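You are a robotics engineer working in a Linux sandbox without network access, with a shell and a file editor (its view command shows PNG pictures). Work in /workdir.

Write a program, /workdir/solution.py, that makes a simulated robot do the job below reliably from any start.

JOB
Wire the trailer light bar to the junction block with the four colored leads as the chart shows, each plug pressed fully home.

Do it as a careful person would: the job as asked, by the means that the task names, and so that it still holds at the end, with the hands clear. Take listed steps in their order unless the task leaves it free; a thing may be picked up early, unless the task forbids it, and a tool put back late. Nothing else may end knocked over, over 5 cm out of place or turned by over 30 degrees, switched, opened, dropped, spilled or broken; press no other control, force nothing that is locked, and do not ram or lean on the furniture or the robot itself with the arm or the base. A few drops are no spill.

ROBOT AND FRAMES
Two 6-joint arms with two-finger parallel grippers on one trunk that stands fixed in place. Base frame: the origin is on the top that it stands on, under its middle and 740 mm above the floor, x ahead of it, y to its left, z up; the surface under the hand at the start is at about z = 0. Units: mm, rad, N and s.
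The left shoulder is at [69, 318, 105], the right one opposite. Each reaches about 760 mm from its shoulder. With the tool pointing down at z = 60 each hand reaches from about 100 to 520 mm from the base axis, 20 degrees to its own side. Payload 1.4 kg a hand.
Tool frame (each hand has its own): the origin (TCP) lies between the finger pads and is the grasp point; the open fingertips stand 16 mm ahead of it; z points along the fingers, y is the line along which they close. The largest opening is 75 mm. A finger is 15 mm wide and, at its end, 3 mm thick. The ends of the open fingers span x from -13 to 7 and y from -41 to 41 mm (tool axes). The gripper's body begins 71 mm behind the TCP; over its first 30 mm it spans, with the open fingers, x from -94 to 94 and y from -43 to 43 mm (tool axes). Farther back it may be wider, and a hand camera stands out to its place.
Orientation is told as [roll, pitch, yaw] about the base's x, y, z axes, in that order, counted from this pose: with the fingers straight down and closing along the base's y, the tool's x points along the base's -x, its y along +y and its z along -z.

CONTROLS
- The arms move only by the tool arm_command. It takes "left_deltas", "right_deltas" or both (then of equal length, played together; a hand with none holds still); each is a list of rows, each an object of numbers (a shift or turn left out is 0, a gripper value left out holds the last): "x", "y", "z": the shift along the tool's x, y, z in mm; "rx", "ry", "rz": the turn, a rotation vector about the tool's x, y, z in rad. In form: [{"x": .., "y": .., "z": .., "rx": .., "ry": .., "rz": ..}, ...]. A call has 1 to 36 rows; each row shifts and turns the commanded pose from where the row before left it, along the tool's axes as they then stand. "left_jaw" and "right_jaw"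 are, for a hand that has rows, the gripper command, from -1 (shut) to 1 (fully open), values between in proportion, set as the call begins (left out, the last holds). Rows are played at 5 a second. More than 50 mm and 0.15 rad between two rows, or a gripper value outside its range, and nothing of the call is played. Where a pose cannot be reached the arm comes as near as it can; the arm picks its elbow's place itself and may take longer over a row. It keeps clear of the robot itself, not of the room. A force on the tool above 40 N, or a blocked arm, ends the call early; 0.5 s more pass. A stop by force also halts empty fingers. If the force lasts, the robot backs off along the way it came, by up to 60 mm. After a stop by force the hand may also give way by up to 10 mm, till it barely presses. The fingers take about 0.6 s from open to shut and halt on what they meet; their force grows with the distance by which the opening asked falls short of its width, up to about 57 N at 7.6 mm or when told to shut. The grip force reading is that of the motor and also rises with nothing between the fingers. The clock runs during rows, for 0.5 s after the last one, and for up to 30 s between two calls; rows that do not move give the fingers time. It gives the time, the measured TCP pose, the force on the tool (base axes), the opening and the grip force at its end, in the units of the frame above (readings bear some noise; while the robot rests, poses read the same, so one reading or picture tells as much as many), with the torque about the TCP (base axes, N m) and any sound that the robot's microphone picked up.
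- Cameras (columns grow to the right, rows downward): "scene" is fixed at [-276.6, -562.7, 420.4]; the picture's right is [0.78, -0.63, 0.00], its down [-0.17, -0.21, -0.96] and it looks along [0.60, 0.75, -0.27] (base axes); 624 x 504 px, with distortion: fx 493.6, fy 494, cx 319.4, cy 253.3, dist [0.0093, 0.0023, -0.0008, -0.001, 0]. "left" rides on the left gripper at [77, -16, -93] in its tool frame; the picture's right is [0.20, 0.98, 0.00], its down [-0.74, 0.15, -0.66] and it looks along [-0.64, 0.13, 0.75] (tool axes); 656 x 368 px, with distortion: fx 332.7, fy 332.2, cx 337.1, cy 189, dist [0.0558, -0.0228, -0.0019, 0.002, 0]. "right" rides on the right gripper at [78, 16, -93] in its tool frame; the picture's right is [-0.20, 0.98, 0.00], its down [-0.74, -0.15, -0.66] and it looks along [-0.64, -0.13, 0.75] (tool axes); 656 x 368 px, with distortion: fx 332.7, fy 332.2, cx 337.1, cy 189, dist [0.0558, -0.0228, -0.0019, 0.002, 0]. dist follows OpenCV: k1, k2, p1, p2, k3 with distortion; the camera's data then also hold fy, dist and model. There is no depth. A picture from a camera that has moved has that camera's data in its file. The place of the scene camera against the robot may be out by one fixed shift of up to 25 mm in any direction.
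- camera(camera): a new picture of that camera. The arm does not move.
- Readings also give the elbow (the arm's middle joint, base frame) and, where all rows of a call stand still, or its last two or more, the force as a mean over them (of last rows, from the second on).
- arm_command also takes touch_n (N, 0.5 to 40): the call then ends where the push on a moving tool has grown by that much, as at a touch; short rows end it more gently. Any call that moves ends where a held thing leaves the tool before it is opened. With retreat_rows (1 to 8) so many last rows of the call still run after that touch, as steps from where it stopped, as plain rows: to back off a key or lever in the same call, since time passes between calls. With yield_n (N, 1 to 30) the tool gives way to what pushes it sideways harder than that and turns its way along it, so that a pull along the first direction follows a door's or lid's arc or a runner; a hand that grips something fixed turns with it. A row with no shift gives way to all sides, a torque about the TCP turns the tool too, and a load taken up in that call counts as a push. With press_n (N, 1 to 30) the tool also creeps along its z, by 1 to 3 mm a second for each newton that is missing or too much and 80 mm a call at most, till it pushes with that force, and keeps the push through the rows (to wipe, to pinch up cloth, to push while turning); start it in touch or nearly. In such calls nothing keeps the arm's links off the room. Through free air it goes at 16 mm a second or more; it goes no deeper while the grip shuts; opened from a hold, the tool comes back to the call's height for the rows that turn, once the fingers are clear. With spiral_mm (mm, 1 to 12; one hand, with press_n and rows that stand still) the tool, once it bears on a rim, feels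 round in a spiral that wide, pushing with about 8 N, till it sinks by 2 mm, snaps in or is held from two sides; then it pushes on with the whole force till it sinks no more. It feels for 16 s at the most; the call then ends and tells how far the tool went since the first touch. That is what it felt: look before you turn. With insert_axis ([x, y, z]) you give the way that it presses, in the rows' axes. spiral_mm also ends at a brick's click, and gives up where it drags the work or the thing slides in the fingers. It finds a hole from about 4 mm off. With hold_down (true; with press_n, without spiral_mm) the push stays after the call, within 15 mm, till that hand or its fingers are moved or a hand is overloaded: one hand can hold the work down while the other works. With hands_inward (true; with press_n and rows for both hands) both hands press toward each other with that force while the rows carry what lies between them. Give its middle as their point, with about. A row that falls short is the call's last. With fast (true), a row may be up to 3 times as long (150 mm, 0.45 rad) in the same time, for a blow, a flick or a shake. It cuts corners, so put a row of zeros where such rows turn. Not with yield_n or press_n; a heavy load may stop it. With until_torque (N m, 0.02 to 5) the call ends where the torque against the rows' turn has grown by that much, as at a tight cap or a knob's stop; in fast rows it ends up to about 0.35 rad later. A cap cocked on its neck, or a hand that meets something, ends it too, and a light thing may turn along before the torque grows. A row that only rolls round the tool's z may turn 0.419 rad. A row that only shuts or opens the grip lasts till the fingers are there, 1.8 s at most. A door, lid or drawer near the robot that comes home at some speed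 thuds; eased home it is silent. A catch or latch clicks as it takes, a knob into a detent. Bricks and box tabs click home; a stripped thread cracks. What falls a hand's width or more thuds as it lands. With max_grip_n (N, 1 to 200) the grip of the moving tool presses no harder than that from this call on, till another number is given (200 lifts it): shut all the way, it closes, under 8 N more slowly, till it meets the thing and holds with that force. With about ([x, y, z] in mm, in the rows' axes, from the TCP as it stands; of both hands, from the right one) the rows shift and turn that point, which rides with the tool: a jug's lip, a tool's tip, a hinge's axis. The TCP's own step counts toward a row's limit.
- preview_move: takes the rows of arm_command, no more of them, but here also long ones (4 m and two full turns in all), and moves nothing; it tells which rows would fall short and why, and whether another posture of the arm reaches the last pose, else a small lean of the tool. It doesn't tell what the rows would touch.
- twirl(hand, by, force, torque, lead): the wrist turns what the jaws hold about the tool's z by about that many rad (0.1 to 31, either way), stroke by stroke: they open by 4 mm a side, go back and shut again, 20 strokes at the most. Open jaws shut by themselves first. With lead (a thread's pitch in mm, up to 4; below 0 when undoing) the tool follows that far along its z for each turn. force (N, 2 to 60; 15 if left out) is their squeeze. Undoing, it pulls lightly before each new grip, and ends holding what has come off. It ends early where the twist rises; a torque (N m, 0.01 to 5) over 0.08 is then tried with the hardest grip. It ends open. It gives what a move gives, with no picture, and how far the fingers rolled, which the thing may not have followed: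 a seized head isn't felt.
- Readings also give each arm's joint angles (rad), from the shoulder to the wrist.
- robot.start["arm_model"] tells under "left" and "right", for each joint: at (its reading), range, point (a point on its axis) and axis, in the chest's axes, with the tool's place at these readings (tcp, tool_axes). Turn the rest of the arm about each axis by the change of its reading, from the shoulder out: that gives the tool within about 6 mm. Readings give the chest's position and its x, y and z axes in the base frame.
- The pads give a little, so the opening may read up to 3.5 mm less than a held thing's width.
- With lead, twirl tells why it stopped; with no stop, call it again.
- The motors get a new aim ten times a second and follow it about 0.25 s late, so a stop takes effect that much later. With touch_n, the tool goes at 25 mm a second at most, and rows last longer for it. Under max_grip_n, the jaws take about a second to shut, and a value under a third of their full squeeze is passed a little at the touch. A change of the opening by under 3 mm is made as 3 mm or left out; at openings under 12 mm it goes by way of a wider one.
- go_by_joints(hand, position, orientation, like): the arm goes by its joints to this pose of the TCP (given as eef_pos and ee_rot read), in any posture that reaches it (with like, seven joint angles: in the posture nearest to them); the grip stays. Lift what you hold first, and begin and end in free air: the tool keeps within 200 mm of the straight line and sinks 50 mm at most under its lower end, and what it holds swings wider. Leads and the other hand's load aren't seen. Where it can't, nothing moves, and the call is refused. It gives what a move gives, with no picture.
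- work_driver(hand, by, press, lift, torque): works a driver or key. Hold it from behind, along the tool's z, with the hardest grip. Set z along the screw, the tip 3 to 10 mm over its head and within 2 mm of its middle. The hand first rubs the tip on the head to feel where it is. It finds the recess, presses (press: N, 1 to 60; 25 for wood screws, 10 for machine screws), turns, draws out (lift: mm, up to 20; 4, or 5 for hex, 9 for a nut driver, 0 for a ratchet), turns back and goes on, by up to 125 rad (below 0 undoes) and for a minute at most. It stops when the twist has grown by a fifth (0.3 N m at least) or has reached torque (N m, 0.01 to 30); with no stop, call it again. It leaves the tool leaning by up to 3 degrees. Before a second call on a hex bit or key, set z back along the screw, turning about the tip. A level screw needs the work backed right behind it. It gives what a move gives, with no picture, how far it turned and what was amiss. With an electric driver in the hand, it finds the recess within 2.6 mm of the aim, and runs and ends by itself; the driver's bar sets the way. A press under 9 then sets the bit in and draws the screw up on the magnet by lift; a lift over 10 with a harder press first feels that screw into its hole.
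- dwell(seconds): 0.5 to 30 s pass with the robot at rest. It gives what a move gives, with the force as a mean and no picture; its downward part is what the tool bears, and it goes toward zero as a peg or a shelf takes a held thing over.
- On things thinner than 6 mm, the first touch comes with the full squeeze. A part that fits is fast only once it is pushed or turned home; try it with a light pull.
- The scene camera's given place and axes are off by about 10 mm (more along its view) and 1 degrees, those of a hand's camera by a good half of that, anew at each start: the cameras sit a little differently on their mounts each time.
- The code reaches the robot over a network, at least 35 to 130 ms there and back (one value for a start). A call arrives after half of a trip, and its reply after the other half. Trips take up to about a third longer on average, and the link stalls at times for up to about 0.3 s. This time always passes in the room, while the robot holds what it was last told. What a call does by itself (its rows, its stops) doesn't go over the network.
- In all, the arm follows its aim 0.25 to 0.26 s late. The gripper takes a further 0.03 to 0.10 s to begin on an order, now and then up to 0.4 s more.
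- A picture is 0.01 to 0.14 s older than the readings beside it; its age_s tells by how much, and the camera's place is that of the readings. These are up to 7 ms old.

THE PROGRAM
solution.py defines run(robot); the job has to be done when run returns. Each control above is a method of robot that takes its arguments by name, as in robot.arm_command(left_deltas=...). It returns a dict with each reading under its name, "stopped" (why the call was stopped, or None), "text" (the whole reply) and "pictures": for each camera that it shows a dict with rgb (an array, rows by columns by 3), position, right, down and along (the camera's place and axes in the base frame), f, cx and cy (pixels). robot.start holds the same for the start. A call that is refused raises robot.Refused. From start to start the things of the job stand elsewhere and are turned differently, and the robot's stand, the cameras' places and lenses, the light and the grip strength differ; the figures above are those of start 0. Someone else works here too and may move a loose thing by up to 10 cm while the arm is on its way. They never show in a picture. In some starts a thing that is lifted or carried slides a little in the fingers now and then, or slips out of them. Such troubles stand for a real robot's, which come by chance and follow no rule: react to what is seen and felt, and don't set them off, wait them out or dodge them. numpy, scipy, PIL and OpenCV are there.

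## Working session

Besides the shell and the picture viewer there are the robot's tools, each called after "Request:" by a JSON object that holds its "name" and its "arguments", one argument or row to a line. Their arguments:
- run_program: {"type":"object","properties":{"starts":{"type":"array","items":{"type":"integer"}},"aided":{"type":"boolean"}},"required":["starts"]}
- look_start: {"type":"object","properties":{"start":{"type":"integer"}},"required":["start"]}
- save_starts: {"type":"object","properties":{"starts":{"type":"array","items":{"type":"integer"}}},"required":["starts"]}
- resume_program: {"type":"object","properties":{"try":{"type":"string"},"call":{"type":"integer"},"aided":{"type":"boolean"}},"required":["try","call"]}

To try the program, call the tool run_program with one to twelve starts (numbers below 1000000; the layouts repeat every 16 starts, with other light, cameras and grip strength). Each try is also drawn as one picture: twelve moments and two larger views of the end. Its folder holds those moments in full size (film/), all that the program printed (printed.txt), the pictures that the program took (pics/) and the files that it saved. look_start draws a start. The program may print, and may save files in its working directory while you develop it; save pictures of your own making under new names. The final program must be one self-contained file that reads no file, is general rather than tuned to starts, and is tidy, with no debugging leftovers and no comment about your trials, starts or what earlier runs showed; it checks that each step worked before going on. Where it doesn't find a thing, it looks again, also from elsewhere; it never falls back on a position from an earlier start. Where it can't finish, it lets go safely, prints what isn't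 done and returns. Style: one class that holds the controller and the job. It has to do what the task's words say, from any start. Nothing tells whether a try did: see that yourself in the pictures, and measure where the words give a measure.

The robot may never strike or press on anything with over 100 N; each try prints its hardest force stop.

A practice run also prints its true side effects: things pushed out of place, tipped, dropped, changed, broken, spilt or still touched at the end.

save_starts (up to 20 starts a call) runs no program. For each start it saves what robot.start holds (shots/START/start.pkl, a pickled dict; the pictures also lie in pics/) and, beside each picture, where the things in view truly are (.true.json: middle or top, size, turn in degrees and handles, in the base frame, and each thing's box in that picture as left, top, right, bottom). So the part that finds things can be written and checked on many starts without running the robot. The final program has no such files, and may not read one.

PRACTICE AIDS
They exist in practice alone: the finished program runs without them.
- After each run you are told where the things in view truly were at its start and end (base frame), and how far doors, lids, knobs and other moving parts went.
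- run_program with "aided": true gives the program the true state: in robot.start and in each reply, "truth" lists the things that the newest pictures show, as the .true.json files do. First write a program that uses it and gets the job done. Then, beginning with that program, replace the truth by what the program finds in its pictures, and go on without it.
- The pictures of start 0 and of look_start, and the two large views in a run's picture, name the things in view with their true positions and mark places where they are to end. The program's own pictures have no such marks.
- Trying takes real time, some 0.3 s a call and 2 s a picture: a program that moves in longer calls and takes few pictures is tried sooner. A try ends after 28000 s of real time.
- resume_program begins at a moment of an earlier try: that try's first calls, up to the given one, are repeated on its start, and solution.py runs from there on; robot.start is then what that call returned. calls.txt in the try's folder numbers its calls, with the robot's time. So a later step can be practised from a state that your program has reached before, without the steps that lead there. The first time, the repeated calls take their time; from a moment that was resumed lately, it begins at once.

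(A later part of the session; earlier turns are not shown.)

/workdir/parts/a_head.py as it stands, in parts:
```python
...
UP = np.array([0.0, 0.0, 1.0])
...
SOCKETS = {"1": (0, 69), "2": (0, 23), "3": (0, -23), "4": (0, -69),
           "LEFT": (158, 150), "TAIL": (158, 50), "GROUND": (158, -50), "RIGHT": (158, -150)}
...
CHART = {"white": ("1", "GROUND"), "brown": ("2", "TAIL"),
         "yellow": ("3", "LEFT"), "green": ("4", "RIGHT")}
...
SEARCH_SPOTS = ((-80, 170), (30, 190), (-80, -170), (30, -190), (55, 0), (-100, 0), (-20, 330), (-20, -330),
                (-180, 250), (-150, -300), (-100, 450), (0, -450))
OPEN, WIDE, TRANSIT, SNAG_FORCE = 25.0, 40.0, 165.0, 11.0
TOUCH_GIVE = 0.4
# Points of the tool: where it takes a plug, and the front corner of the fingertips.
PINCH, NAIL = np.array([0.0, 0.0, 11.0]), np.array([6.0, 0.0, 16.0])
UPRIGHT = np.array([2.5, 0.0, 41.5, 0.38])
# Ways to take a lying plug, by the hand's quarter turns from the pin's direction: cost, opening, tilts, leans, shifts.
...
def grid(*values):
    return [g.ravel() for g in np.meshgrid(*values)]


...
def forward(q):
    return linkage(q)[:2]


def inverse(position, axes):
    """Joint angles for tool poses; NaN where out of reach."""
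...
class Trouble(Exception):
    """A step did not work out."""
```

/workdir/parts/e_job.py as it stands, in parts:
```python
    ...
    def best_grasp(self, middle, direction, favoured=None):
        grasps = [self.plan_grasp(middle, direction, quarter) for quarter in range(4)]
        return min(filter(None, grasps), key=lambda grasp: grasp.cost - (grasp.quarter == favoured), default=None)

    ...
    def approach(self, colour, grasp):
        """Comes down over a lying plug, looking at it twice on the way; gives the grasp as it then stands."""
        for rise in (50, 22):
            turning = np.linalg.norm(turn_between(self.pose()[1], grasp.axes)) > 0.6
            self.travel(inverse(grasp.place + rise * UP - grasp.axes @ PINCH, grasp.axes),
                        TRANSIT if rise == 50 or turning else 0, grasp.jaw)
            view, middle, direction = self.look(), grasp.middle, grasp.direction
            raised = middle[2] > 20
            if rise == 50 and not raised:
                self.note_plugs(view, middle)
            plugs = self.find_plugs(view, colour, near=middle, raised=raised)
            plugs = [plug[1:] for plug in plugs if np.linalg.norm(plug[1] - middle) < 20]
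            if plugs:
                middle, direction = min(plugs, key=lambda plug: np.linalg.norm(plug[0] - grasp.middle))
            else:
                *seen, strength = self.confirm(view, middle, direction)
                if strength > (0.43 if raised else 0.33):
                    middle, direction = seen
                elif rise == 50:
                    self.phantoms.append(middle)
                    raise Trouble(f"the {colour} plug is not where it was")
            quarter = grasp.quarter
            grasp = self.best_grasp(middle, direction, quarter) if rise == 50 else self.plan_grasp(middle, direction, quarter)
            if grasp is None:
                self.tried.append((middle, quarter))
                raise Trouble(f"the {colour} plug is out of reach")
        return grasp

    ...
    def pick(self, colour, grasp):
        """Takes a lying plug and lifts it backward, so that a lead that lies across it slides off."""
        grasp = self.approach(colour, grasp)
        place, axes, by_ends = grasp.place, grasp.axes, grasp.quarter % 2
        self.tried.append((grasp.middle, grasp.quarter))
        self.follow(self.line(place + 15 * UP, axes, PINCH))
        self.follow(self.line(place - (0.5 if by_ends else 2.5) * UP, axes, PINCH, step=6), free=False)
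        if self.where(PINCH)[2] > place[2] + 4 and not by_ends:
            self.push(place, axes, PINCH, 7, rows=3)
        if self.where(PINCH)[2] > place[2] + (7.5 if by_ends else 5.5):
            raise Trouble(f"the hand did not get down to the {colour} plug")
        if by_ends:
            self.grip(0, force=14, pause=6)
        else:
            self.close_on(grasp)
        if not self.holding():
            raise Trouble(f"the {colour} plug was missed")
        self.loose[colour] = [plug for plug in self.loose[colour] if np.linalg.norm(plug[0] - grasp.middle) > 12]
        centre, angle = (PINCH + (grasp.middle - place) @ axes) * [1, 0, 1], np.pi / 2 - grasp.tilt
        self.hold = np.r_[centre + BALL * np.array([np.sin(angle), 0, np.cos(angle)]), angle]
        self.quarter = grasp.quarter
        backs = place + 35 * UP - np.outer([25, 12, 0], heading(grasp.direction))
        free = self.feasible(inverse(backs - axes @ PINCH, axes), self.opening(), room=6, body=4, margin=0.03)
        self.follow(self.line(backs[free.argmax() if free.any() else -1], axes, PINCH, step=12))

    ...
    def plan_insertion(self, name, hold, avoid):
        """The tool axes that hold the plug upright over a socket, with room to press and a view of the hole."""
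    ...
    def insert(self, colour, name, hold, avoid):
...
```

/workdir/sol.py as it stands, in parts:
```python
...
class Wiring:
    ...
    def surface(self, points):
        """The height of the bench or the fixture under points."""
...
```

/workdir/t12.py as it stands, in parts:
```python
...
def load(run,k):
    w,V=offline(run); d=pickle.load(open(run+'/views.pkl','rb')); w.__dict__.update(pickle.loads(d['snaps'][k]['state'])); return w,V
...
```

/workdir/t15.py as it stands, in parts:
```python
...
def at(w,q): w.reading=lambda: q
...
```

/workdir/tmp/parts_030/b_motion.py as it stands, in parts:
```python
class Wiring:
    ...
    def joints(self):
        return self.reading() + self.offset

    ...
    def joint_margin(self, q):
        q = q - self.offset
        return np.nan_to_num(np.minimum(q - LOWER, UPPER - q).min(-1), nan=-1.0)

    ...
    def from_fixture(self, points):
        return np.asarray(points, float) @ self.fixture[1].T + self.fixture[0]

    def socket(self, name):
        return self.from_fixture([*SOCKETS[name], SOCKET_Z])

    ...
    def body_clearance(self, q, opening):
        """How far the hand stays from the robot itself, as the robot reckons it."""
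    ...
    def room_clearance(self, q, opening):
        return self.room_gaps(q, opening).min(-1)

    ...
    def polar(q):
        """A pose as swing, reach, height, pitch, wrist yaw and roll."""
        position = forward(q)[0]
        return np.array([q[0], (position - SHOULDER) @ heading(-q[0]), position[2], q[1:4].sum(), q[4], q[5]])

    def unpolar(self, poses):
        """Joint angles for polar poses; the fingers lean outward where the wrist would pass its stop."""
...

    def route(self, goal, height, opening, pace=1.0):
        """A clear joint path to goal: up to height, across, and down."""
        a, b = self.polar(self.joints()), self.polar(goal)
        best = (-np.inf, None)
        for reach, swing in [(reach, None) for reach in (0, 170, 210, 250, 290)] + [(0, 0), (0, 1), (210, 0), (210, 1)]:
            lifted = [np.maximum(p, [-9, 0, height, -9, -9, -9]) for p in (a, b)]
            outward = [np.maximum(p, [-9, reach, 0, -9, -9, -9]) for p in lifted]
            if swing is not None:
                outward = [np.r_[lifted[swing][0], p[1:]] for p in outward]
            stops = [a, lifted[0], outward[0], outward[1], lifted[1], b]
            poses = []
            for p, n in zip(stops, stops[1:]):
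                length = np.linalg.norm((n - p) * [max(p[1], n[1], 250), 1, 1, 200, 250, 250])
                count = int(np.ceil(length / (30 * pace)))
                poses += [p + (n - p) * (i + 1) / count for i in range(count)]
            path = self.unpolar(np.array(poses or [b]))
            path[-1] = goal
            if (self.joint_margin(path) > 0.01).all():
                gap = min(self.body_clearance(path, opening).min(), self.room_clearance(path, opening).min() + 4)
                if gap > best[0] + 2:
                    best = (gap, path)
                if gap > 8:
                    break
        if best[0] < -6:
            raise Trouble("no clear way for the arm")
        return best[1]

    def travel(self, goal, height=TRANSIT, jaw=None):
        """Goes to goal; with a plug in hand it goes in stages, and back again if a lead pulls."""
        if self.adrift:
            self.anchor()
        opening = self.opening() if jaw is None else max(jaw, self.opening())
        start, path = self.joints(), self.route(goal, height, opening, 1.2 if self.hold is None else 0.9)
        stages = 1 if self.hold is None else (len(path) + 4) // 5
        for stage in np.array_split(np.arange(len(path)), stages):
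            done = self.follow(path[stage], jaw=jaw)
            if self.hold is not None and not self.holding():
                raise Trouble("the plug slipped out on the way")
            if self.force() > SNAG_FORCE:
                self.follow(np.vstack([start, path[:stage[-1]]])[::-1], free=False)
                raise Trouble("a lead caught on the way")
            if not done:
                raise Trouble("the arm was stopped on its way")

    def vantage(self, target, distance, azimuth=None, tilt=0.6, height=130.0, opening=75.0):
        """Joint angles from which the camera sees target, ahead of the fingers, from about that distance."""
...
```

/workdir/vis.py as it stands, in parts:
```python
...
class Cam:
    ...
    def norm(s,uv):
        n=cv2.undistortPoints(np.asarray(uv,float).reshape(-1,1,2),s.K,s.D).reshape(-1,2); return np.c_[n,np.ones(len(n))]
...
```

```bash
cd /workdir && cat parts/c_vision.py parts/d_plugs.py parts/z_tail.py; cat dev.py stub.py
```

```text
    # ---------------------------------------------------------------- camera

    def look(self):
        picture = self.robot.camera(camera="left")["pictures"]["left"]
        return {"rgb": picture["rgb"].astype(np.float32), "q": self.reading(), "opening": self.opening()}

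    def camera(self, view):
        position, axes = forward(view["q"] + self.offset)
        return position + axes @ self.mount[0], axes @ self.mount[1]

    def project(self, points, camera):
        p = (points - camera[0]) @ camera[1]
        depth = np.maximum(p[..., 2], 1.0)
        x, y = np.clip(p[..., 0] / depth, -1.6, 1.6), np.clip(p[..., 1] / depth, -1.6, 1.6)
        k1, k2, p1, p2 = self.distortion[:4]
        r = np.minimum(x * x + y * y, 2.0)
        gain = 1 + r * (k1 + r * k2)
        bent = np.stack([x * gain + 2 * p1 * x * y + p2 * (r + 2 * x * x),
                         y * gain + 2 * p2 * x * y + p1 * (r + 2 * y * y)], -1)
        return bent * np.diag(self.lens)[:2] + self.lens[:2, 2]

    def rays(self, pixels):
        flat = cv2.undistortPoints(np.array(pixels, float).reshape(-1, 1, 2), self.lens, self.distortion)[:, 0]
        return np.column_stack([flat, np.ones(len(flat))])

    @staticmethod
    def cast(rays, camera, height):
        """Where rays of the camera meet the level plane at height."""
        d = np.einsum("...ij,...j->...i", camera[1], rays)
        return camera[0] + d * ((height - camera[0][..., 2:]) / d[..., 2:])

    def in_picture(self, pixels, border=2):
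        return ((pixels > border) & (pixels < np.array(self.size) - 1 - border)).all(-1)

    def top_view(self, image, camera, height, low, high):
        """The picture laid on a level plane at 1 mm a pixel, rows along x, and where it is valid."""
        x, y = np.mgrid[low[0]:high[0], low[1]:high[1]]
        points = np.stack([x, y, np.full(x.shape, height)], -1)
        pixels = self.project(points, camera).astype(np.float32)
        valid = self.in_picture(pixels) & (unit(points - camera[0])[..., 2] < -0.33)
        return cv2.remap(image, pixels, None, cv2.INTER_LINEAR, borderMode=cv2.BORDER_REPLICATE), valid

    # ----------------------------------------------------------- calibration

    @staticmethod
    def yellowness(rgb):
        return np.maximum(np.minimum(rgb[..., 0], 1.15 * rgb[..., 1]) - rgb[..., 2], 0)

    def trace_ring(self, yellow, camera, centre, least=0.7):
        """The middle of a socket's yellow ring and the rays to its rim, or None."""
        spokes = heading(np.arange(32) * np.pi / 16)
        radii = RING_RADIUS + np.arange(-3, 3.01, 0.2)
        for _ in range(3):
            pixels = self.project(centre + spokes[:, None] * radii[:, None], camera)
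            profile = sample(yellow, pixels)
            drop = np.maximum(profile[:, :-2] - profile[:, 2:], 0) ** 3
            reach = (drop * radii[1:-1]).sum(1) / (drop.sum(1) + 1e-6)
            inner, outer = profile[:, :5].mean(1), profile[:, -5:].mean(1)
            clear = self.in_picture(pixels).all(1) & (inner - outer > 12) & (outer < 0.5 * inner)
            design = np.column_stack([spokes[:, :2], np.ones(32)])
            for limit in (1.2, 0.7, 0.45):
                if clear.mean() < least:
                    return None
                weights = design[clear].T @ design[clear] + np.diag([0, 0, 4])
                fit = np.linalg.solve(weights, design[clear].T @ (reach[clear] - RING_RADIUS))
                clear &= abs(design @ fit + RING_RADIUS - reach) < limit
            rim = centre + spokes[clear] * reach[clear, None]
            centre = centre + [fit[0], fit[1], 0]
        if clear.mean() < least or abs(fit[2]) > 1.3:
            return None
        return centre, unit((rim - camera[0]) @ camera[1])

    def find_rings(self, view):
        camera, yellow = self.camera(view), self.yellowness(view["rgb"])
        low = np.array([100, -100])
        top, valid = self.top_view(yellow, camera, SOCKET_Z, low, (560, 650))
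        radius = np.hypot(*np.mgrid[-13:14, -13:14])
        template = np.clip(np.minimum(radius - 4.0, RING_RADIUS - radius) + 0.5, 0, 1).astype(np.float32)
        score = cv2.matchTemplate(top, template, cv2.TM_CCOEFF_NORMED) * valid[13:-13, 13:-13]
        peaks = np.argwhere((score > 0.6) & (score == cv2.dilate(score, np.ones((15, 15)))))
        rings = [self.trace_ring(yellow, camera, np.array([*(low + 13 + p), SOCKET_Z])) for p in peaks[:60]]
        return [ring for ring in rings if ring is not None]

    def name_rings(self, rings):
        """Tells which socket each ring is; finds the fixture from their pattern if it is still unknown."""
        names = list(SOCKETS)
        pattern = np.array([complex(*SOCKETS[name]) for name in names])
        seen = np.array([complex(*centre[:2]) for centre, _ in rings])
        if self.fixture is None:
            guesses = [(seen[i] - pattern[k] * spin, spin)
                       for i in range(len(seen)) for j in range(i) for k in range(8) for m in range(8) if k != m
                       for spin in [(seen[i] - seen[j]) / (pattern[k] - pattern[m])]
                       if abs(abs(spin) - 1) < 0.12 and spin.real > 0.5]
        else:
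            origin, spin = complex(*self.fixture[0][:2]), complex(*self.fixture[1][:2, 0])
            guesses = [(s - p * spin, spin) for s in seen for p in pattern if abs(s - p * spin - origin) < 20]
        best = (0, {}, None)
        for origin, spin in guesses:
            gaps = abs(seen[:, None] - origin - pattern * spin)
            score = np.maximum(1 - (gaps.min(0) / 9) ** 2, 0).sum()
            if score > best[0]:
                found = {names[k]: rings[gaps[:, k].argmin()][1] for k in np.flatnonzero(gaps.min(0) < 9)}
                best = (score, found, (np.array([origin.real, origin.imag, 0]), turn(np.angle(spin) * UP)))
        if self.fixture is None:
            if len(best[1]) < 5:
                return {}
            self.fixture = best[2]
        return best[1]

    def adjust(self):
        """Fits the joints' zeros, the camera's mount and the fixture's place to all sightings."""
        count = len(self.sightings)
        rims = [(i, SOCKETS[name], rays) for i, (_, rings) in enumerate(self.sightings) for name, rays in rings.items()]
        index = np.concatenate([[i] * len(rays) for i, _, rays in rims])
        places = np.concatenate([[(*place, SOCKET_Z)] * len(rays) for _, place, rays in rims])
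        rays = np.concatenate([rays for _, _, rays in rims])
        angles = np.array([q for q, _ in self.sightings])

        def unpack(x):
            return ((self.nominal_mount[0] + x[6:9], self.nominal_mount[1] @ turn(x[9:12])),
                    (x[12:15], turn(x[15] * UP)))

        def errors(x):
            mount, fixture = unpack(x)
            position, axes = forward(angles + x[:6] + x[17:].reshape(-1, 6))
            camera = (position + axes @ mount[0])[index], (axes @ mount[1])[index]
            centres = places @ fixture[1].T + fixture[0]
            miss = np.linalg.norm(self.cast(rays, camera, centres[:, 2:]) - centres, axis=1) - RING_RADIUS - x[16]
            tips = [(unit((tip - mount[0]) @ mount[1]) - ray) / 0.002 for tip, ray in self.tips]
            return np.concatenate([miss * 500 / np.linalg.norm(centres - camera[0], axis=1), *tips])

        spread = np.r_[0.003, 0.008, 0.008, 0.05, 0.02, 0.05, [5] * 3, [0.008] * 3, 1e3, 1e3, 4, 1, 0.2, [0.003] * (6 * count)]
        x = np.r_[self.offset, self.mount[0] - self.nominal_mount[0], turn_between(self.nominal_mount[1], self.mount[1]),
                  self.fixture[0], turn_between(np.eye(3), self.fixture[1])[2], 0, np.zeros(6 * count)]
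        for step in range(7):
            e = errors(x)
            jacobian = np.zeros((len(e), len(x)))
            for k in range(17):
                jacobian[:, k] = (errors(x + 1e-6 * (np.arange(len(x)) == k)) - e) / 1e-6
            for i in range(count):
                rows = np.flatnonzero(index == i)
                jacobian[rows, 17 + 6 * i:23 + 6 * i] = jacobian[rows, :6]
            weighted = jacobian.T / (1 + (e / (2 + 30 * 0.3 ** step)) ** 2)
            x -= np.linalg.solve(weighted @ jacobian + np.diag(spread ** -2), weighted @ e + x / spread ** 2)
        self.offset = x[:6]
        self.mount, self.fixture = unpack(x)

    def learn(self, view):
        rings = self.name_rings(self.find_rings(view))
        if len(rings) >= 2:
            self.sightings.append((view["q"], rings))
            self.adjust()
        return rings

    def find_fingertips(self, views):
        """Sights the fingertips: they are what stays dark in all of the views."""
        red = np.mean([view["rgb"][..., 0] for view in views], 0)
        half = np.mean([view["opening"] for view in views]) / 2
        tips = []
        for side in (-1, 1):
            tip = FINGERTIP * [1, side, 1] + [0, side * half - 0.5, 0]
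            steps = np.arange(-12, 12, 0.25)
            pixels = self.project(tip, self.mount) + np.stack(np.meshgrid(steps, steps), -1)
            patch = sample(red, pixels)
            dark, light = np.percentile(patch[-16:], 15), np.median(patch[:32, 24:72])
            labels = cv2.connectedComponents((patch < 0.55 * dark + 0.45 * light).astype(np.uint8))[1]
            rows, columns = np.nonzero(labels == labels[-1, patch[-1].argmin()])
            end = columns[rows < rows.min() + 8]
            if light > 1.3 * dark and rows.min() > 8 and np.ptp(end) < 45:
                tips.append((tip, unit(self.rays(pixels[rows.min(), int(round(end.mean()))])[0])))
        return tips

    # ---------------------------------------------------------- seeing plugs

    def learn_bench(self, views):
        """The bench's colour, against which the leads' colours are judged."""
        points = self.from_fixture([[u, v, 0] for u in range(-140, -60, 8) for v in range(-280, 280, 8)])
        colours = []
        for view in views:
            pixels = self.project(points, self.camera(view))
            u, v = pixels[self.in_picture(pixels)].astype(int).T
            colours.append(view["rgb"][v, u][self.finger_mask(view)[v, u] == 0])
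        self.bench = np.median(np.log(np.vstack(colours) + 1), 0)

    def likeness(self, view, colour):
        """How much each pixel looks like a lead of that colour, from 0 to 1."""
        logs = np.log(cv2.GaussianBlur(view["rgb"], (0, 0), 0.8) + 1) - self.bench
        red, warm, light = logs[..., 0] - logs[..., 1], logs[..., 1] - logs[..., 2], logs[..., 1]
        if colour == "green":
            like = ramp(red + 0.3 * np.maximum(warm - 0.3, 0), -0.22, -0.45) * ramp(warm - red, 0.15, 0.35)
        elif colour == "yellow":
            like = ramp(warm - 0.7 * red, 0.12, 0.4) * ramp(red, -0.45, -0.32) * ramp(red, 0.25, 0.12)
        elif colour == "brown":
            like = ramp(red - 0.35 * warm + 0.05 * light, 0.04, 0.11) * ramp(red, 0.55, 0.4) * ramp(warm, 0.35, 0.2)
        else:
            like = (ramp(red + warm, -0.1, -0.26) * ramp(red, -0.4, -0.3) * ramp(warm, 0.1, 0)
                    * ramp(light, -0.35, 0.05))
        return like.astype(np.float32)

    def finger_mask(self, view, margin=2):
        mask = np.zeros(self.size[::-1], np.uint8)
        for side in (-1, 1):
            sections = (FINGER_SECTIONS + [0, view["opening"] / 2, 0]) * [1, side, 1]
            for pair in zip(sections, sections[1:]):
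                corners = self.project(np.vstack(pair), self.mount)
                cv2.fillConvexPoly(mask, cv2.convexHull(np.round(corners).astype(np.int32)), 1)
        mask[-30:, self.size[0] // 4:] = 1
        return cv2.dilate(mask, np.ones((2 * margin + 1,) * 2))

    def solid_mask(self, view, boxes):
        """The pixels that boxes of the fixture's frame cover."""
        mask, camera = np.zeros(self.size[::-1], np.uint8), self.camera(view)
        for u0, u1, v0, v1, top in boxes:
            cuts = np.linspace(v0, v1, int((v1 - v0) / 60) + 2)
            for ends in zip(cuts, cuts[1:]):
                corners = self.from_fixture([[u, v, z] for u in (u0, u1) for v in ends for z in (9, top)])
                if (unit(corners - camera[0]) @ camera[1][:, 2]).min() > 0.25:
                    pixels = np.round(self.project(corners, camera)).astype(np.int32)
                    cv2.fillConvexPoly(mask, cv2.convexHull(pixels), 1)
        return mask

    def clear_of_arm(self, view, point):
        """Tells whether the camera sees point past the robot's own upper arm."""
        shoulder, elbow = linkage(view["q"])[2:4]
        ray = np.linspace(self.camera(view)[0], point, 40)
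        return segment_distance(ray, shoulder - 30 * UP, elbow).min() > 42

    def surface(self, points):
        """The height of the bench or the fixture under points."""
        local = self.to_fixture(points)
        u, v = local[..., 0], local[..., 1]
        height = np.zeros(u.shape)
        for u0, u1, v0, v1, top in SOLIDS:
            height = np.maximum(height, top * ((u > u0) & (u < u1) & (v > v0) & (v < v1)))
        return height + self.fixture[0][2]

    def fit_plug(self, like, hidden, camera, pose_of, spread, widths=(2.0, 0.8)):
        """Fits a plug's outline to a likeness picture; pose_of turns the unknowns into its pose.

        Gives the unknowns and the overlap of outline and picture, from 0 to 1.
        """
        def outline(x, pixels):
            centre, axes = pose_of(x)
            return [hull_distance(self.project(centre + part @ axes.T, camera), pixels) for part in PLUG]

        def errors(x):
            drawn = ramp(np.min(outline(x[:-1], pixels)[:3], 0) - x[-1], width * scale, -width * scale)
            return drawn - seen

        spread = np.append(spread, 0.35)
        x = np.zeros(len(spread))
        for width in widths:
            centre, axes = pose_of(x[:-1])
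            scale = self.lens[0, 0] / max((centre - camera[0]) @ camera[1][:, 2], 60)
            corners = self.project(centre + np.vstack(PLUG) @ axes.T, camera)
            low = np.maximum(corners.min(0) - 6 * scale, 0).astype(int)
            high = np.minimum(corners.max(0) + 6 * scale, self.size).astype(int)
            stride = max(1, int(width * scale / 1.5))
            pixels = np.mgrid[low[0]:max(high[0], low[0]):stride, low[1]:max(high[1], low[1]):stride].reshape(2, -1).T
            parts = outline(x[:-1], pixels)
            near = (np.min(parts[:3], 0) < (3 + width) * scale) & (parts[3] > 0.5 * scale)
            pixels = pixels[near & (hidden[pixels[:, 1], pixels[:, 0]] == 0)]
            if len(pixels) * stride ** 2 < 250 * scale ** 2:
                return x[:-1], 0.0
            seen = like[pixels[:, 1], pixels[:, 0]]
            for _ in range(5):
                e = errors(x)
                jacobian = np.stack([(errors(x + 0.01 * step) - e) / 0.01 for step in np.diag(spread)], 1)
                gain = 2.0 * stride ** 2
                step = np.linalg.solve(gain * jacobian.T @ jacobian + np.eye(len(x)), gain * jacobian.T @ e + x / spread)
                x = np.clip(x - spread * np.clip(step, -0.7, 0.7), -2.5 * spread, 2.5 * spread)
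        drawn = errors(x) + seen
        return x[:-1], np.minimum(drawn, seen).sum() / (np.maximum(drawn, seen).sum() + 1e-6)

    @staticmethod
    def lying(direction, pitch=0.0):
        """The axes of a plug that lies with its pin toward direction."""
        return hand_frame(direction, np.pi / 2 - pitch)

    def find_plugs(self, view, colour, near=None, raised=False):
        """The plugs of a colour that lie on the bench, or on the fixture, as (overlap, middle, pin's direction)."""
        camera, like = self.camera(view), self.likeness(view, colour)
        seated = [(u - 10, u + 10, v - 10, v + 10, SOCKET_Z + 40) for u, v in map(SOCKETS.get, self.seated)]
        hidden = self.finger_mask(view) | self.solid_mask(view, seated + list(SOLIDS[-3:]))
        if not raised:
            hidden |= self.solid_mask(view, SOLIDS[SOLIDS[:, 4] > 20] + [-1, 1, -1, 1, 1])
        x, y = np.mgrid[20:470:2, -250:780:2] if near is None else np.mgrid[-40:41:2, -40:41:2] + near[:2, None, None]
        points = np.stack([x, y, np.zeros(x.shape)], -1)
        points[..., 2] = self.surface(points) + 7
        pixels = self.project(points, camera)
        valid = self.in_picture(pixels) & (unit(points - camera[0])[..., 2] < -0.55) & (np.hypot(x, y) > 60)
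        valid &= (points[..., 2] > self.fixture[0][2] + 25) == raised
        top = sample(cv2.GaussianBlur(like * (1 - hidden), (0, 0), 1), pixels) * valid
        core = cv2.GaussianBlur(top, (0, 0), 2.0)
        score = core - cv2.GaussianBlur(top, (0, 0), 8.0)
        peaks = np.argwhere((core > 0.55) & (score > 0.25) & (score == cv2.dilate(score, np.ones((9, 9)))))

        def attempt(middle, direction):
            fit, overlap = self.fit_plug(like, hidden, camera, lambda x: (middle + x[:3], self.lying(direction + x[3], x[4])),
                                         [8, 8, 0.5, 0.4, 0.03], (3.0, 1.8, 0.8))
            return overlap, middle + fit[:3], direction + fit[3]

        found = []
        for i, j in sorted(peaks, key=lambda p: -score[tuple(p)])[:8]:
            start = points[i, j]
            offsets = points[..., :2] - start[:2]
            weight = top * np.exp(-(offsets ** 2).sum(-1) / 500)
            axis = np.angle((weight * (offsets @ [1, 1j]) ** 2).sum()) / 2
            best = max((attempt(start, axis + swing) for swing in (0, np.pi)), key=lambda t: t[0])
            if 0.4 < best[0] < 0.8:
                best = max([best] + [attempt(start, axis + swing) for swing in (0.9, 2.2, -0.9, -2.2)], key=lambda t: t[0])
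            if best[0] > 0.5:
                best = max(best, attempt(best[1], best[2] + np.pi), key=lambda t: t[0])
            found.append(best)
        plugs = []
        for plug in sorted(found, key=lambda t: -t[0]):
            shown = self.project(plug[1] + np.outer([-12, 0, 12], heading(plug[2])), camera)
            whole = self.in_picture(shown).all() and not sample(hidden, shown).any() and self.clear_of_arm(view, plug[1])
            if whole and plug[0] > 0.66 and all(np.linalg.norm(plug[1] - other[1]) > 12 for other in plugs):
                plugs.append(plug)
        return plugs

    @staticmethod
    def outline(ball, axes, eye):
        """Points on the edges of plugs, given by the middle of the pin's round end, and the edges' normals."""
        ball, (front, side, axis) = ball[:, None], np.moveaxis(axes[:, None], -1, 0)
        sight = unit(ball - eye)
        across = unit(np.cross(side, sight))
        upper = 7 * front * np.sign((sight * axis).sum(-1, keepdims=True))
        far = np.sign((sight * side).sum(-1, keepdims=True))
        nose, rear = ball - (BALL - SHOULDER_Z) * axis, ball - (BALL + SHOULDER_Z) * axis
        arc = np.linspace(-1.35, 1.35, 7)[:, None]
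        outward = np.cos(arc) * across + np.sin(arc) * side
        edges = [(ball + PIN_RADIUS * outward, outward),
                 (nose + upper + np.c_[[-5, -4, -3, 3, 4, 5]] * side, across),
                 (rear - upper + np.c_[[-5.5, -5, 5, 5.5]] * side, across),
                 (rear + upper + np.c_[[-4.5, -2, 2, 4.5]] * side, across)]
        for sign in (-1, 1):
            edges.append((rear - np.c_[[5.5, 7.5, 9.3]] * axis + sign * np.c_[[3.4, 3.05, 2.7]] * side, side))
            edges.append((nose - np.c_[[1.5, 3.5, 5.5]] * axis + sign * (7 * side + 5 * far * front), side))
        return (np.concatenate([points for points, _ in edges], 1),
                np.concatenate([np.broadcast_to(normals, points.shape) for points, normals in edges], 1))

    def match_edges(self, view, camera, pose_of, guess, spread):
        """Fits a plug's edges to a picture; gives the unknowns and the edges' strength, from 0 to 1."""
        image = np.log(cv2.GaussianBlur(view["rgb"], (0, 0), 0.7) + 12)

        def strength(x):
            points, normals = self.outline(*pose_of(x), camera[0])
            reach = np.linalg.norm(points - camera[0], axis=-1, keepdims=True) / 300 * normals
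            inner, outer = (cv2.remap(image, self.project(points + step, camera).astype(np.float32), None,
                                      cv2.INTER_LINEAR, borderMode=cv2.BORDER_REPLICATE) for step in (-reach, reach))
            contrast = np.linalg.norm(inner - outer, axis=-1)
            return (contrast / (contrast + 0.3)).mean(1)

        x = guess + 1.3 * np.multiply(spread, self.random.normal(size=(12000, len(guess))))
        for shrink in (0.3, 0.12, 0.05, 0):
            merit = 130 * strength(x) - (((x - guess) / spread) ** 2).sum(1)
            x = np.repeat(x[np.argsort(-merit)[:40]], 60, 0)
            x += shrink * np.multiply(spread, self.random.normal(size=x.shape))
        return x[0], strength(x[:1])[0]

    def confirm(self, view, middle, direction, spread=3.0):
        """A lying plug's middle and direction from its edges, and their strength."""
        def pose_of(x):
            return np.c_[x[:, :2], np.full(len(x), middle[2])] + BALL * heading(x[:, 2]), self.lying(x[:, 2])

        fit, strength = self.match_edges(view, self.camera(view), pose_of, np.r_[middle[:2], direction], [spread, spread, 0.08])
        return np.r_[fit[:2], middle[2]], fit[2], strength

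    @staticmethod
    def held(hold):
        """The pin's round end and the plug's axes in the tool frame.

        A hold is x, y and z of that end, and the plug's angle from the fingers toward the camera.
        """
        return hold[..., :3], turn(hold[..., 3:] * [0, 1, 0])

    def held_colour(self, view, hold):
        ball, axes = self.held(hold)
        y, z = grid([-3, 0, 3], [0, 4, 8, 11])
        pixels = self.project(ball + np.c_[np.full(len(y), 7), y, z - BALL] @ axes.T, self.mount)
        return max(CHART, key=lambda c: 0.45 if c == "white" else sample(self.likeness(view, c), pixels).mean())

    def see_hold(self, view, guess, spread):
        return self.match_edges(view, self.mount, self.held, guess, spread)

def run(robot):
    Wiring(robot).run()
import sys,pickle,time,traceback; sys.path.insert(0,'/workdir')
from sol import *
np.set_printoptions(precision=3, suppress=True, linewidth=220)
class Dev(Wiring):
    def __init__(s,robot):
        s.f=open('log.txt','w'); s.views=[]; s.calls=0; s.truth=[]; s.t0=time.time()
        s.snaps=[]; s.n=0
        class P:
            start=robot.start; Refused=robot.Refused
            def __getattr__(_,k):
                def f(**a):
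                    s.n+=1; return getattr(robot,k)(**a)
                return f
        super().__init__(P())
    def snap(s,name,*args):
        s.snaps.append(dict(n=s.n,name=name,args=args,state=pickle.dumps({k:v for k,v in s.__dict__.items() if k not in('robot','f','views','snaps','state','t0','truth')})))
        s.say('SNAP',len(s.snaps)-1,'call',s.n,name,[a for a in args if isinstance(a,str)])
    def stand_up(s,*a): s.snap('stand_up',*a); r=super().stand_up(*a); s.say('  GAP',0,r); return r
    def choose(s,colour):
        s.snap('connect',colour,next(n for c,n in ORDER if c==colour and n not in s.seated)); r=super().choose(colour)
        if r is None: s.say('TROUBLE none found')
        return r
    def plan_pivot(s,hold):
        r=super().plan_pivot(hold); s.say('  PIVOT',s.to_fixture(r[1]).round(),'slant',round(np.degrees(hold[3]+np.arcsin(forward(r[0][0])[1][2,0])))); return r
    def say(s,*a): print(*a,file=s.f,flush=True)
    def play(s,commands,**k):
        r=super().play(commands,**k); L=s.state; s.calls+=1
        extra=[l[:160] for l in L['text'].split('\n') if not l.startswith(('stops so far','left_','right_','chest','t:','left joints allow','right joints allow','truth'))]
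        fr=sys._getframe(1); names=[]
        while fr and len(names)<2:
            if fr.f_code.co_name not in('play','follow'): names.append(fr.f_code.co_name)
            fr=fr.f_back
        s.say('   .',len(commands),'<'.join(names),'t',L['t'],'p',s.pose()[0].round(1),'lag',(1000*(s.command-s.reading())).round(0),'F',L['left_ft_force'],'o',L['left_opening'],L['left_gripper_force'],extra or '')
        return r
    def look(s):
        cam=s.robot.camera; got={}
        class R:
            def camera(_,**k): got.update(cam(**k)); return got
        r0=s.robot; s.robot=R()
        try: v=super().look()
        finally: s.robot=r0
        s.truth=got.get('truth',[]); v['id']=len(s.views)
        s.views.append(dict(rgb=cv2.imencode('.png',v['rgb'].astype(np.uint8)[...,::-1])[1],q=v['q'],opening=v['opening'],truth=s.truth,lag=s.command-s.reading(),offset=s.offset.copy(),mount=s.mount,fixture=s.fixture,lens=s.lens.copy(),t=s.state['t'],by=sys._getframe(1).f_code.co_name,seated=dict(s.seated)))
        s.say('  LOOK',v['id'],s.views[-1]['by']); return v
    def shift(s): f=s.fixture[0]; return f-[259.5,270 if f[1]>245 else 220,0]
    def tr(s,colour): return [(np.array(t['centre'])+s.shift(),t.get('tilt')) for t in s.truth if 'plug' in t['name'] and colour in t['name']]
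    def find_plugs(s,view,colour,*a,**k):
        r=super().find_plugs(view,colour,*a,**k)
        if sys._getframe(1).f_code.co_name!='note_plugs': s.say('  find',view['id'],colour,k.get('raised') or '',[(float(round(o,2)),s.to_fixture(c).round().astype(int).tolist(),round(np.degrees(d)%360)) for o,c,d in r],'truth',[(s.to_fixture(c).round().astype(int).tolist(),t) for c,t in s.tr(colour)])
        return r
    def see_hold(s,view,guess,spread):
        h,o=super().see_hold(view,guess,spread); p,R=s.pose(); T=sorted(s.tr(''),key=lambda t:np.linalg.norm(t[0]-p)); s.views[view['id']].update(guess=guess,hold=h,spread=spread)
        ball,ax=s.held(h)
        s.say('  HOLD',view['id'],h[:3].round(1),round(np.degrees(h[3])),'edge',round(o,2),'c',(ball-BALL*ax[:,2]).round(1),'tilt',round(np.degrees(np.arccos(-(R@ax)[2,2]))),'truth',*(((R.T@(T[0][0]-p)).round(1),T[0][1]) if T else '')); return h,o
    def confirm(s,view,m,d,**k):
        r=super().confirm(view,m,d,**k); s.say('  confirm',view['id'],m.round(),r[0].round(),round(r[2],2)); return r
    def pick(s,colour,g):
        s.say('PICK',colour,s.to_fixture(g.middle).round(),round(np.degrees(g.direction)%360),'cost',round(g.cost,2),'angle',round(90-np.degrees(g.tilt)),'lean',round(np.degrees(g.axes[2,1]))); return super().pick(colour,g)
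    def approach(s,colour,g):
        g=super().approach(colour,g); s.say('GRASP q',g.quarter,'cost',round(g.cost,1),'tilt',g.tilt,'lean',round(g.axes[2,1],2),'off',(g.place-g.middle).round(1)); return g
    def insert(s,colour,name,hold,avoid):
        s.snap('insert',colour,name,hold); s.say('INSERT',colour,name); r=super().insert(colour,name,hold,avoid); s.say('DONE' if r else 'FAILED',colour,name,'az',round(np.degrees(avoid[-1])),'t',s.state['t']); return r
    def probe(s,place,axes,ball,depth):
        h=super().probe(place,axes,ball,depth); f=unit(axes[:,0]*[1,1,0]); e=s.where(ball)-place; s.say('  PROBE h',round(h,1),'off',round(e@f,1),round(e@np.cross(UP,f),1),'F',s.state['left_ft_force'][2]); return h
    def press(s,axes,ball,hole):
        r=super().press(axes,ball,hole); s.say('  PRESS',r,s.heard,'depth',round(s.where(ball)[2]-2.5-hole[2],1)); return r
    def trace_ring(s,y,c,centre,least=0.7):
        r=super().trace_ring(y,c,centre,least)
        if least<0.7: s.say('  RING',None if r is None else ((r[0]-centre).round(1),len(r[1])))
        return r
    def lay_down(s,colour):
        s.snap('lay_down',colour); super().lay_down(colour); m,d=s.loose[colour][0]; s.say('LAID',colour,s.to_fixture(m).round(),round(np.degrees(d)))
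    def inspect(s):
        s.snap('inspect'); n=len(s.views); super().inspect(); T={}
        for v in s.views[n:]:
            for t in v['truth']:
                if 'plug' in t['name']:
                    c=s.to_fixture(np.array(t['centre'])+s.shift()); k=min(SOCKETS,key=lambda k:np.hypot(*(c[:2]-SOCKETS[k])))
                    if np.hypot(*(c[:2]-SOCKETS[k]))<6 and c[2]<62: T[k]=(t['name'][0],t['centre'][2],t.get('tilt'))
        s.say('RESULT',len(s.seated),len(T),' '.join(f'{k}:{c}{z:.0f}/{t}' for k,(c,z,t) in sorted(T.items())),'t',s.state['t'])
    def close_on(s,axes):
        n=s.n; super().close_on(axes)
        if s.n>n+1: s.say('SQUARED',s.n-n,s.opening())
    def report(s,t): s.say('TROUBLE',t)
    def save(s):
        st={k:v for k,v in s.robot.start.items() if k!='pictures'}; st['pictures']={'left':s.robot.start['pictures']['left']}
        pickle.dump(dict(start=st,views=s.views,snaps=s.snaps),open('views.pkl','wb')); s.say('real time',round(time.time()-s.t0),'calls',s.calls,'band',s.band*1000)
class Fake:
    def __init__(s,start): s.start=start
def offline(run,cls=Wiring):
    d=pickle.load(open(run+'/views.pkl','rb')); w=cls(Fake(d['start']))
    for v in d['views']: v['rgb']=cv2.imdecode(v['rgb'],1)[...,::-1].astype(np.float32)
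    return w,d['views']

def main(robot,cls=Dev):
    w=cls(robot)
    try: w.run()
    except Exception: w.say(traceback.format_exc())
    w.save()

def resume(robot,run,k,then,cls=Dev):
    d=pickle.load(open('/workdir/runs/'+run+'/views.pkl','rb')); sn=d['snaps'][k]
    now=robot.start
    class R:
        start=d['start']; Refused=robot.Refused
        def __getattr__(_,k): return getattr(robot,k)
    w=cls(R()); w.__dict__.update(pickle.loads(sn['state'])); w.state=now
    try: then(w,*sn['args'])
    except Exception: w.say(traceback.format_exc())
    w.save()
import sys; sys.path.insert(0,'/workdir')
from dev import *
def run(robot): main(robot)
```

```bash
cd /workdir && cat sm.py pv.py tl.sh seg.sh vw.py t12.py t15.py; cat tmp/old/t16.py; ls runs | tail -40
```

```text
import sys,glob,re
for s in sys.argv[1:]:
    run=sorted(glob.glob('/workdir/runs/*_start'+s))[-1] if s.isdigit() else s; print('==',run[-11:]); line=''; prev=None; cnt=0
    def flush():
        global line,prev,cnt
        if line: 
            key=re.sub(r'#\d+|v\d+','',line)
            if key==prev: cnt+=1
            else:
                if cnt: print('   x',cnt)
                print(line[:230]); cnt=0
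            prev=key
        line=''
    look=0
    for l in open(run+'/log.txt'):
        l=l.rstrip()
        if l.startswith('  LOOK'): look=l.split()[1]
        if l.startswith('SNAP') and ('connect' in l or 'inspect' in l):
            flush(); line='#'+l.split()[1]+' '+re.sub(r"[\[\]',]",'',l.split(' ',5)[5])+':'
        elif l.startswith('PICK'):
            m=re.match(r'PICK \w+ \[\s*(\S+?)\.\s+(\S+?)\.\s+(\S+?)\.\] (\d+) cost (\S+) angle (\S+)',l); line+=f' v{look} pick({m[1]},{m[2]}{","+m[3] if int(m[3])>20 else ""} {m[4]}d a{m[6]})'
        elif l.startswith('GRASP') and l.split()[2]!='0': line+=' q'+l.split()[2]
        elif l.startswith('SQUARED'): line+=' sq'+l.split()[1]+'>'+l.split()[2]
        elif l.startswith('  GAP'): line+=' piv'+('' if 'True' in l else '!'+l.split()[1])
        elif l.startswith('TROUBLE'): line+=' !'+re.sub(r'the (\w+ )?plug ','',l[8:])
        elif l.startswith('DONE'): line+=' OK'
        elif l.startswith('FAILED'): line+=' fail'
        elif l.startswith('LAID'): line+=' laid'+re.sub(r'\s+',' ',l.split(' ',2)[2]).replace('.','')
        elif l.startswith(('RESULT','Trace','real')) or re.match(r'\w*Error',l): flush(); line=l
        elif l.startswith(('DRAG','FREE','PULL')): line+=' '+l
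        elif 'out of reach' in l: line+=' [reach]'
        elif 'stopped' in l: line+=' [stop:'+('left' if 'left the tool' in l else 'force' if 'force on' in l else 'blocked')+']'
    flush()
import sys,glob,re
for s in sys.argv[1:]:
    run=sorted(glob.glob('/workdir/runs/*_start'+s))[-1] if s.isdigit() else s
    L=open(run+'/log.txt').read().split('\n'); last=None
    H=lambda l:re.match(r'\s*HOLD (\d+) \[.*?\] (-?\d+) edge (\S+) c \[\s*(\S+)\s+\S+\s+(\S+)\s*\] tilt \S+ truth ?(?:\[\s*(\S+)\s+\S+\s+(\S+)\s*\] (\d+))?',l)
    for i,l in enumerate(L):
        if 'HOLD' in l: last=H(l)
        if l.startswith('SNAP') and 'stand_up' in l:
            out=f"{run[-2:]} #{l.split()[1]:>2} c{l.split()[3]:>3} a{last[2]:>3} ({last[4]:>4},{last[5]:>4}) T({last[6]},{last[7]})"
            for m in L[i+1:i+25]:
                if m.startswith('SNAP'): break
                if 'PIVOT' in m: out+=' '+re.sub(r'\s+',' ',m[7:]).replace('.','').replace(' 0]',']')
                if re.match(r'\s*\. 1 stand_up',m): out+=' o'+re.search(r' o (\S+ \S+)',m)[1]
                if re.match(r'\s*\. [12]\d stand_up',m): out+=' > F'+re.search(r'F (\[.*?\]) o (\S+)',m)[1].replace(' ','')+' o'+re.search(r' o (\S+)',m)[1]
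                if 'HOLD' in m: h=H(m); out+=f" a{h[2]} ({h[4]},{h[5]}) T({h[6]},{h[7]})"
                if 'TROUBLE' in m: out+=' !!'+m[-12:]
            print(out)
R=$(ls -d /workdir/runs/*_start$1 | tail -1); echo $R; sed -e 's/lag \[[^]]*\] //' -e 's/  */ /g' $R/log.txt | grep -v -E "LOOK|${3:-zzzz}" | cut -c1-${2:-200}
R=$(ls -d /workdir/runs/*_start$1 | tail -1); [ -d "$1" ] && R=$1; awk "/SNAP $2 /{f=1} /SNAP $3 /{exit} f" $R/log.txt | sed -e 's/lag \[[^]]*\] //' -e 's/  */ /g' | grep -v -E "${5:-zzzz}" | cut -c1-${4:-150}
import sys,glob,pickle,cv2,numpy as np
from mont import mont
# vw.py START cols scale ids... [crop x0,y0,x1,y1]
a=sys.argv[1:]
run=sorted(glob.glob('runs/*_start'+a[0]))[-1] if a[0].isdigit() else a[0]
d=pickle.load(open(run+'/views.pkl','rb'))
crop=None; ids=[]
for x in a[3:]:
    if ',' in x: crop=list(map(int,x.split(',')))
    elif '-' in x: i,j=map(int,x.split('-')); ids+=range(i,min(j+1,len(d['views'])))
    else: ids.append(int(x))
ims=[cv2.imdecode(d['views'][i]['rgb'],1) for i in ids]
if crop: ims=[im[crop[1]:crop[3],crop[0]:crop[2]] for im in ims]
mont(ims,'tmp/m.png',int(a[1]),float(a[2]),0.8,[f"{i} {d['views'][i]['by']}" for i in ids])
from dev import *
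from mont import mont
def load(run,k):
    w,V=offline(run); d=pickle.load(open(run+'/views.pkl','rb')); w.__dict__.update(pickle.loads(d['snaps'][k]['state'])); return w,V
if __name__=='__main__':
  ims=[]
  for run,k,colour,ids in (('runs/022_start20',3,'yellow',(13,14,16,17)),('runs/022_start20',20,'green',(82,83,85,86))):
    w,V=load(run,k)
    for i in ids:
        v=V[i]; sh=w.fixture[0]-[259.5,270,0]
        T=[(np.array(t['centre'])+sh,t['tilt']) for t in v['truth'] if 'plug' in t['name'] and colour in t['name'] and t['centre'][2]<40]
        print(i,[(w.to_fixture(c).round(),t) for c,t in T],[(round(o,2),w.to_fixture(c).round()) for o,c,d in w.find_plugs(v,colour)])
        if not T: continue
        m=w.solid_mask(v,SOLIDS[SOLIDS[:, 4] > 20] + [-1, 1, -1, 1, 1]); like=w.likeness(v,colour)
        p=w.project(T[0][0],w.camera(v)).astype(int); im=v['rgb'].copy(); im[...,2]+=80*m
        crop=lambda a: cv2.getRectSubPix(a.astype(np.float32),(90,90),(float(p[0]),float(p[1])))
        ims+=[np.clip(crop(im),0,255).astype(np.uint8)[...,::-1].copy(),cv2.cvtColor((255*crop(like)).astype(np.uint8),cv2.COLOR_GRAY2BGR)]
  mont(ims,'tmp/m.png',8,2,0.8,['']*len(ims))
from t12 import *
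def parts(w,q,opening):
    position, axes, shoulder, elbow, wrist = linkage(q - w.offset)
    centres, radii = w.spheres(position, axes, opening); radii=np.maximum(radii,8); foot=SHOULDER*[1,1,0]
    G=[segment_distance(centres, shoulder[..., None, :], elbow[..., None, :]) - 30,segment_distance(centres, foot, shoulder[..., None, :] + 6 * UP) - 44,box_distance(centres, foot - [34, 103, 0], foot + [34, 103, 58]),np.linalg.norm(centres[..., :2], axis=-1) - 55]
    return [(np.round((g-radii).min(-1)),(g-radii).argmin(-1)) for g in G]
def at(w,q): w.reading=lambda: q
if __name__=='__main__':
  w,V=load('runs/030_start25',9); w.opening=lambda:25.
  for vi,tl in ((25,15),(26,11)):
    v=V[vi]; at(w,v['q']); pl=w.note_plugs(v)['brown']
    g=[w.best_grasp(*p) for p in pl]; print([(x.cost,x.quarter,x.tilt,x.middle.round()) if x else None for x in g]); g=min(filter(None,g),key=lambda x:x.cost)
    goal=inverse(g.place+50*UP-g.axes@PINCH,g.axes); path=w.route(goal,TRANSIT,25,1.2); P=parts(w,path,25)
    for i,q in enumerate(path): print(i+1,forward(q)[0].round(),q.round(2),[(int(a[i]),int(b[i])) for a,b in P])
from t15 import *
def show(w,goal,height,opening,pace):
    a, b = w.polar(w.joints()), w.polar(goal); print('a',a.round(2),'b',b.round(2),w.joint_margin(w.joints()),w.joint_margin(goal))
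    for reach, swing in [(reach, None) for reach in (0, 170, 210, 250, 290)] + [(0, 0), (0, 1), (210, 0), (210, 1)]:
        lifted = [np.maximum(p, [-9, 0, height, -9, -9, -9]) for p in (a, b)]
        outward = [np.maximum(p, [-9, reach, 0, -9, -9, -9]) for p in lifted]
        if swing is not None: outward = [np.r_[lifted[swing][0], p[1:]] for p in outward]
        stops = [a, lifted[0], outward[0], outward[1], lifted[1], b]; poses = []
        for p, n in zip(stops, stops[1:]):
            length = np.linalg.norm((n - p) * [max(p[1], n[1], 250), 1, 1, 200, 250, 250]); count = int(np.ceil(length / (30 * pace)))
            poses += [p + (n - p) * (i + 1) / count for i in range(count)]
        path = w.unpolar(np.array(poses or [b])); path[-1] = goal
        m=w.joint_margin(path); B=w.body_clearance(path,opening); R=w.room_clearance(path,opening)
        print(reach,swing,len(path),'margin',m.min().round(3),m.argmin(),path[m.argmin()].round(2),'body',np.nanmin(B).round(),np.nanargmin(B),'room',np.nanmin(R).round(),np.nanargmin(R))
    return path
w,V=load('runs/030_start26',23); w.opening=lambda:25.
v=V[59]; at(w,v['q']); pl=w.note_plugs(v)['white']
g=min(filter(None,[w.best_grasp(*p) for p in pl]),key=lambda x:x.middle[0]); print(g.middle,g.tilt,[p[0].round() for p in pl])
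goal=inverse(g.place+50*UP-g.axes@PINCH,g.axes); path=show(w,goal,TRANSIT,25,1.2)
P=parts(w,path,25); print([(int(a[-3]),int(b[-3])) for a,b in P], np.linalg.norm(linkage(path-w.offset)[4][:,:2],axis=1).round())
w,V=load('runs/030_start27',16); w.opening=lambda:14.; at(w,V[45]['q'])
path,wall,inw=w.plan_pivot(w.hold); print(V[45]['by'],w.pose()[0],forward(path[0])[0]); show(w,path[0],165,14,0.9)
016_start17
017_start17
018_start16
018_start17
018_start18
018_start19
019_start17
020_start17
021_start17
022_start16
022_start17
022_start18
022_start19
022_start20
022_start21
022_start22
022_start23
023_start17
024_start17
025_start20
026_start20
027_start17
028_start20
029_start20
030_start24
030_start25
030_start26
030_start27
030_start28
030_start29
030_start30
030_start31
031_start27
032_start27
033_start24
034_start24
035_start27
036_start27
037_start26
038_start28
```

```bash
cd /workdir && cp -r parts tmp/parts_038 && python - <<'E'
import re
s=open('parts/b_motion.py').read()
i=s.index('    def route('); j=s.index('    def travel(')
new='''    def route(self, goal, height, opening, pace=1.0):
        """A clear joint path to goal: up to height, across and down, bent round what is in the way."""
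        a, b = self.polar(self.joints()), self.polar(goal)
        stops = [a, *np.maximum([a, b], [-9, 0, height, -9, -9, -9]), b]
        poses = []
        for p, n in zip(stops, stops[1:]):
            length = np.linalg.norm((n - p) * [max(p[1], n[1], 250), 1, 1, 200, 250, 250])
            count = int(np.ceil(length / (30 * pace)))
            poses += [p + (n - p) * (i + 1) / count for i in range(count)]
        if len(poses) < 2:
            return goal[None]
        for detours in (np.zeros((1, 6)), np.column_stack(grid(*DETOURS))):
            q = self.unpolar((np.array(poses[:-1])[:, None] + detours).reshape(-1, 6)).reshape(-1, len(detours), 6)
            good, gaps = self.joint_margin(q) > 0.01, np.full(q.shape[:2], -999.0)
            gaps[good] = np.minimum(self.body_clearance(q[good], opening), self.room_clearance(q[good], opening) + 6)
            if gaps[:, 0].min() > 12 and len(detours) == 1:
                return np.vstack([q[:, 0], goal])
        shifts = detours * [200, 1, 1, 170, 0, 0]
        sizes, steps = np.linalg.norm(shifts, axis=1), np.linalg.norm(shifts[:, None] - shifts, axis=2)
        steps = (steps / 40) ** 2 + 1e3 * (steps > 56)
        total, links = steps[sizes.argmin()], []
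        for costs in 0.5 * np.maximum(14 - gaps, 0) ** 2 + (sizes - 2 * shifts[:, 2]) / 100:
            onward = (total + costs)[:, None] + steps
            total = onward.min(0)
            links.append(onward.argmin(0))
        chosen = [sizes.argmin()]
        for link in links[::-1]:
            chosen.insert(0, link[chosen[0]])
        chosen = np.arange(len(q)), chosen[:-1]
        if gaps[chosen].min() < 0:
            raise Trouble("no clear way for the arm")
        return np.vstack([q[chosen], goal])

'''
s=s[:i]+new+s[j:]
open('parts/b_motion.py','w').write(s)
s=open('parts/a_head.py').read()
s=s.replace('''TOUCH_GIVE = 0.4
''','''TOUCH_GIVE = 0.4
# How a route may be bent: in swing, reach, height, pitch, wrist yaw and roll.
DETOURS = (np.arange(-2, 3) * 0.15, np.arange(-3, 7) * 25, (0, -25, -50), np.arange(-2, 3) * 0.15, 0, 0)
''')
open('parts/a_head.py','w').write(s)
s=open('parts/e_job.py').read()
s=s.replace('''                self.tried.append((middle, quarter))
                raise Trouble(f"the {colour} plug is out of reach")''','''                raise Trouble(f"the {colour} plug is out of reach")''')
s=s.replace('''        grasp = self.approach(colour, grasp)
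        place, axes, by_ends = grasp.place, grasp.axes, grasp.quarter % 2
        self.tried.append((grasp.middle, grasp.quarter))
''','''        try:
            grasp = self.approach(colour, grasp)
        finally:
            self.tried.append((grasp.middle, grasp.quarter))
        place, axes, by_ends = grasp.place, grasp.axes, grasp.quarter % 2
''')
open('parts/e_job.py','w').write(s)
E
sh build.sh
cat > t17.py <<'E'
from t15 import *
import time
rng=np.random.default_rng(1)
for run in ('runs/030_start25','runs/030_start26'):
  w,V=load(run,23); w.opening=lambda:25.; w.loose={c:[] for c in CHART}; w.tried=[]
  G=[]
  while len(G)<40:
    m=np.r_[rng.uniform(40,330),rng.uniform(-60,600),7]
    if len(G)<25: m=np.r_[rng.uniform(60,170),rng.uniform(-20,480),7]
    if w.surface(m)>5: continue
    g=w.best_grasp(m,rng.uniform(0,6.28))
    if g: G.append(inverse(g.place+50*UP-g.axes@PINCH,g.axes))
  H=[w.vantage(w.from_fixture([u,v,0]),290,height=150) for u,v in SEARCH_SPOTS[:8]]
  hold=np.array([2.5,0,41.5,.38])
  for n in SOCKETS:
    sv=w.seated; w.seated={k:v for k,v in sv.items() if k!=n}; ax=w.plan_insertion(n,hold,[]); w.seated=sv; H.append(inverse(w.socket(n)+60*UP-ax@hold[:3],ax))
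  res=[]
  for g in G:
    for a,b in ((H[rng.integers(len(H))],g),(g,H[rng.integers(len(H))])):
      at(w,a-w.offset); t=time.time()
      try:
        p=w.route(b,TRANSIT,25,1.2); f=np.vstack([a,p]); d=np.vstack([f[:-1]+(f[1:]-f[:-1])*k for k in (0.25,.5,.75,1)])
        res.append((w.body_clearance(d,25).min(),w.room_clearance(d,25).min(),time.time()-t,np.linalg.norm(np.diff(forward(f)[0],axis=0),axis=1).max()))
      except Trouble as e: print('fail',forward(a)[0].round(),forward(b)[0].round())
  res=np.array(res); print(len(res),'body',np.sort(res[:,0])[:12].round(),'room',np.sort(res[:,1])[:12].round(),'t',np.percentile(res[:,2],[10,50,90,100]).round(2),'step',res[:,3].max())
E
python t17.py
```

```text
Traceback (most recent call last):
  File "/workdir/t17.py", line 13, in <module>
    H=[w.vantage(w.from_fixture([u,v,0]),290,height=150) for u,v in SEARCH_SPOTS[:8]]
       ~~~~~~~~~^^^^^^^^^^^^^^^^^^^^^^^^^^^^^^^^^^^^^^^^
  File "/workdir/sol.py", line 482, in vantage
    raise Trouble("no place to look from")
sol.Trouble: no place to look from
```

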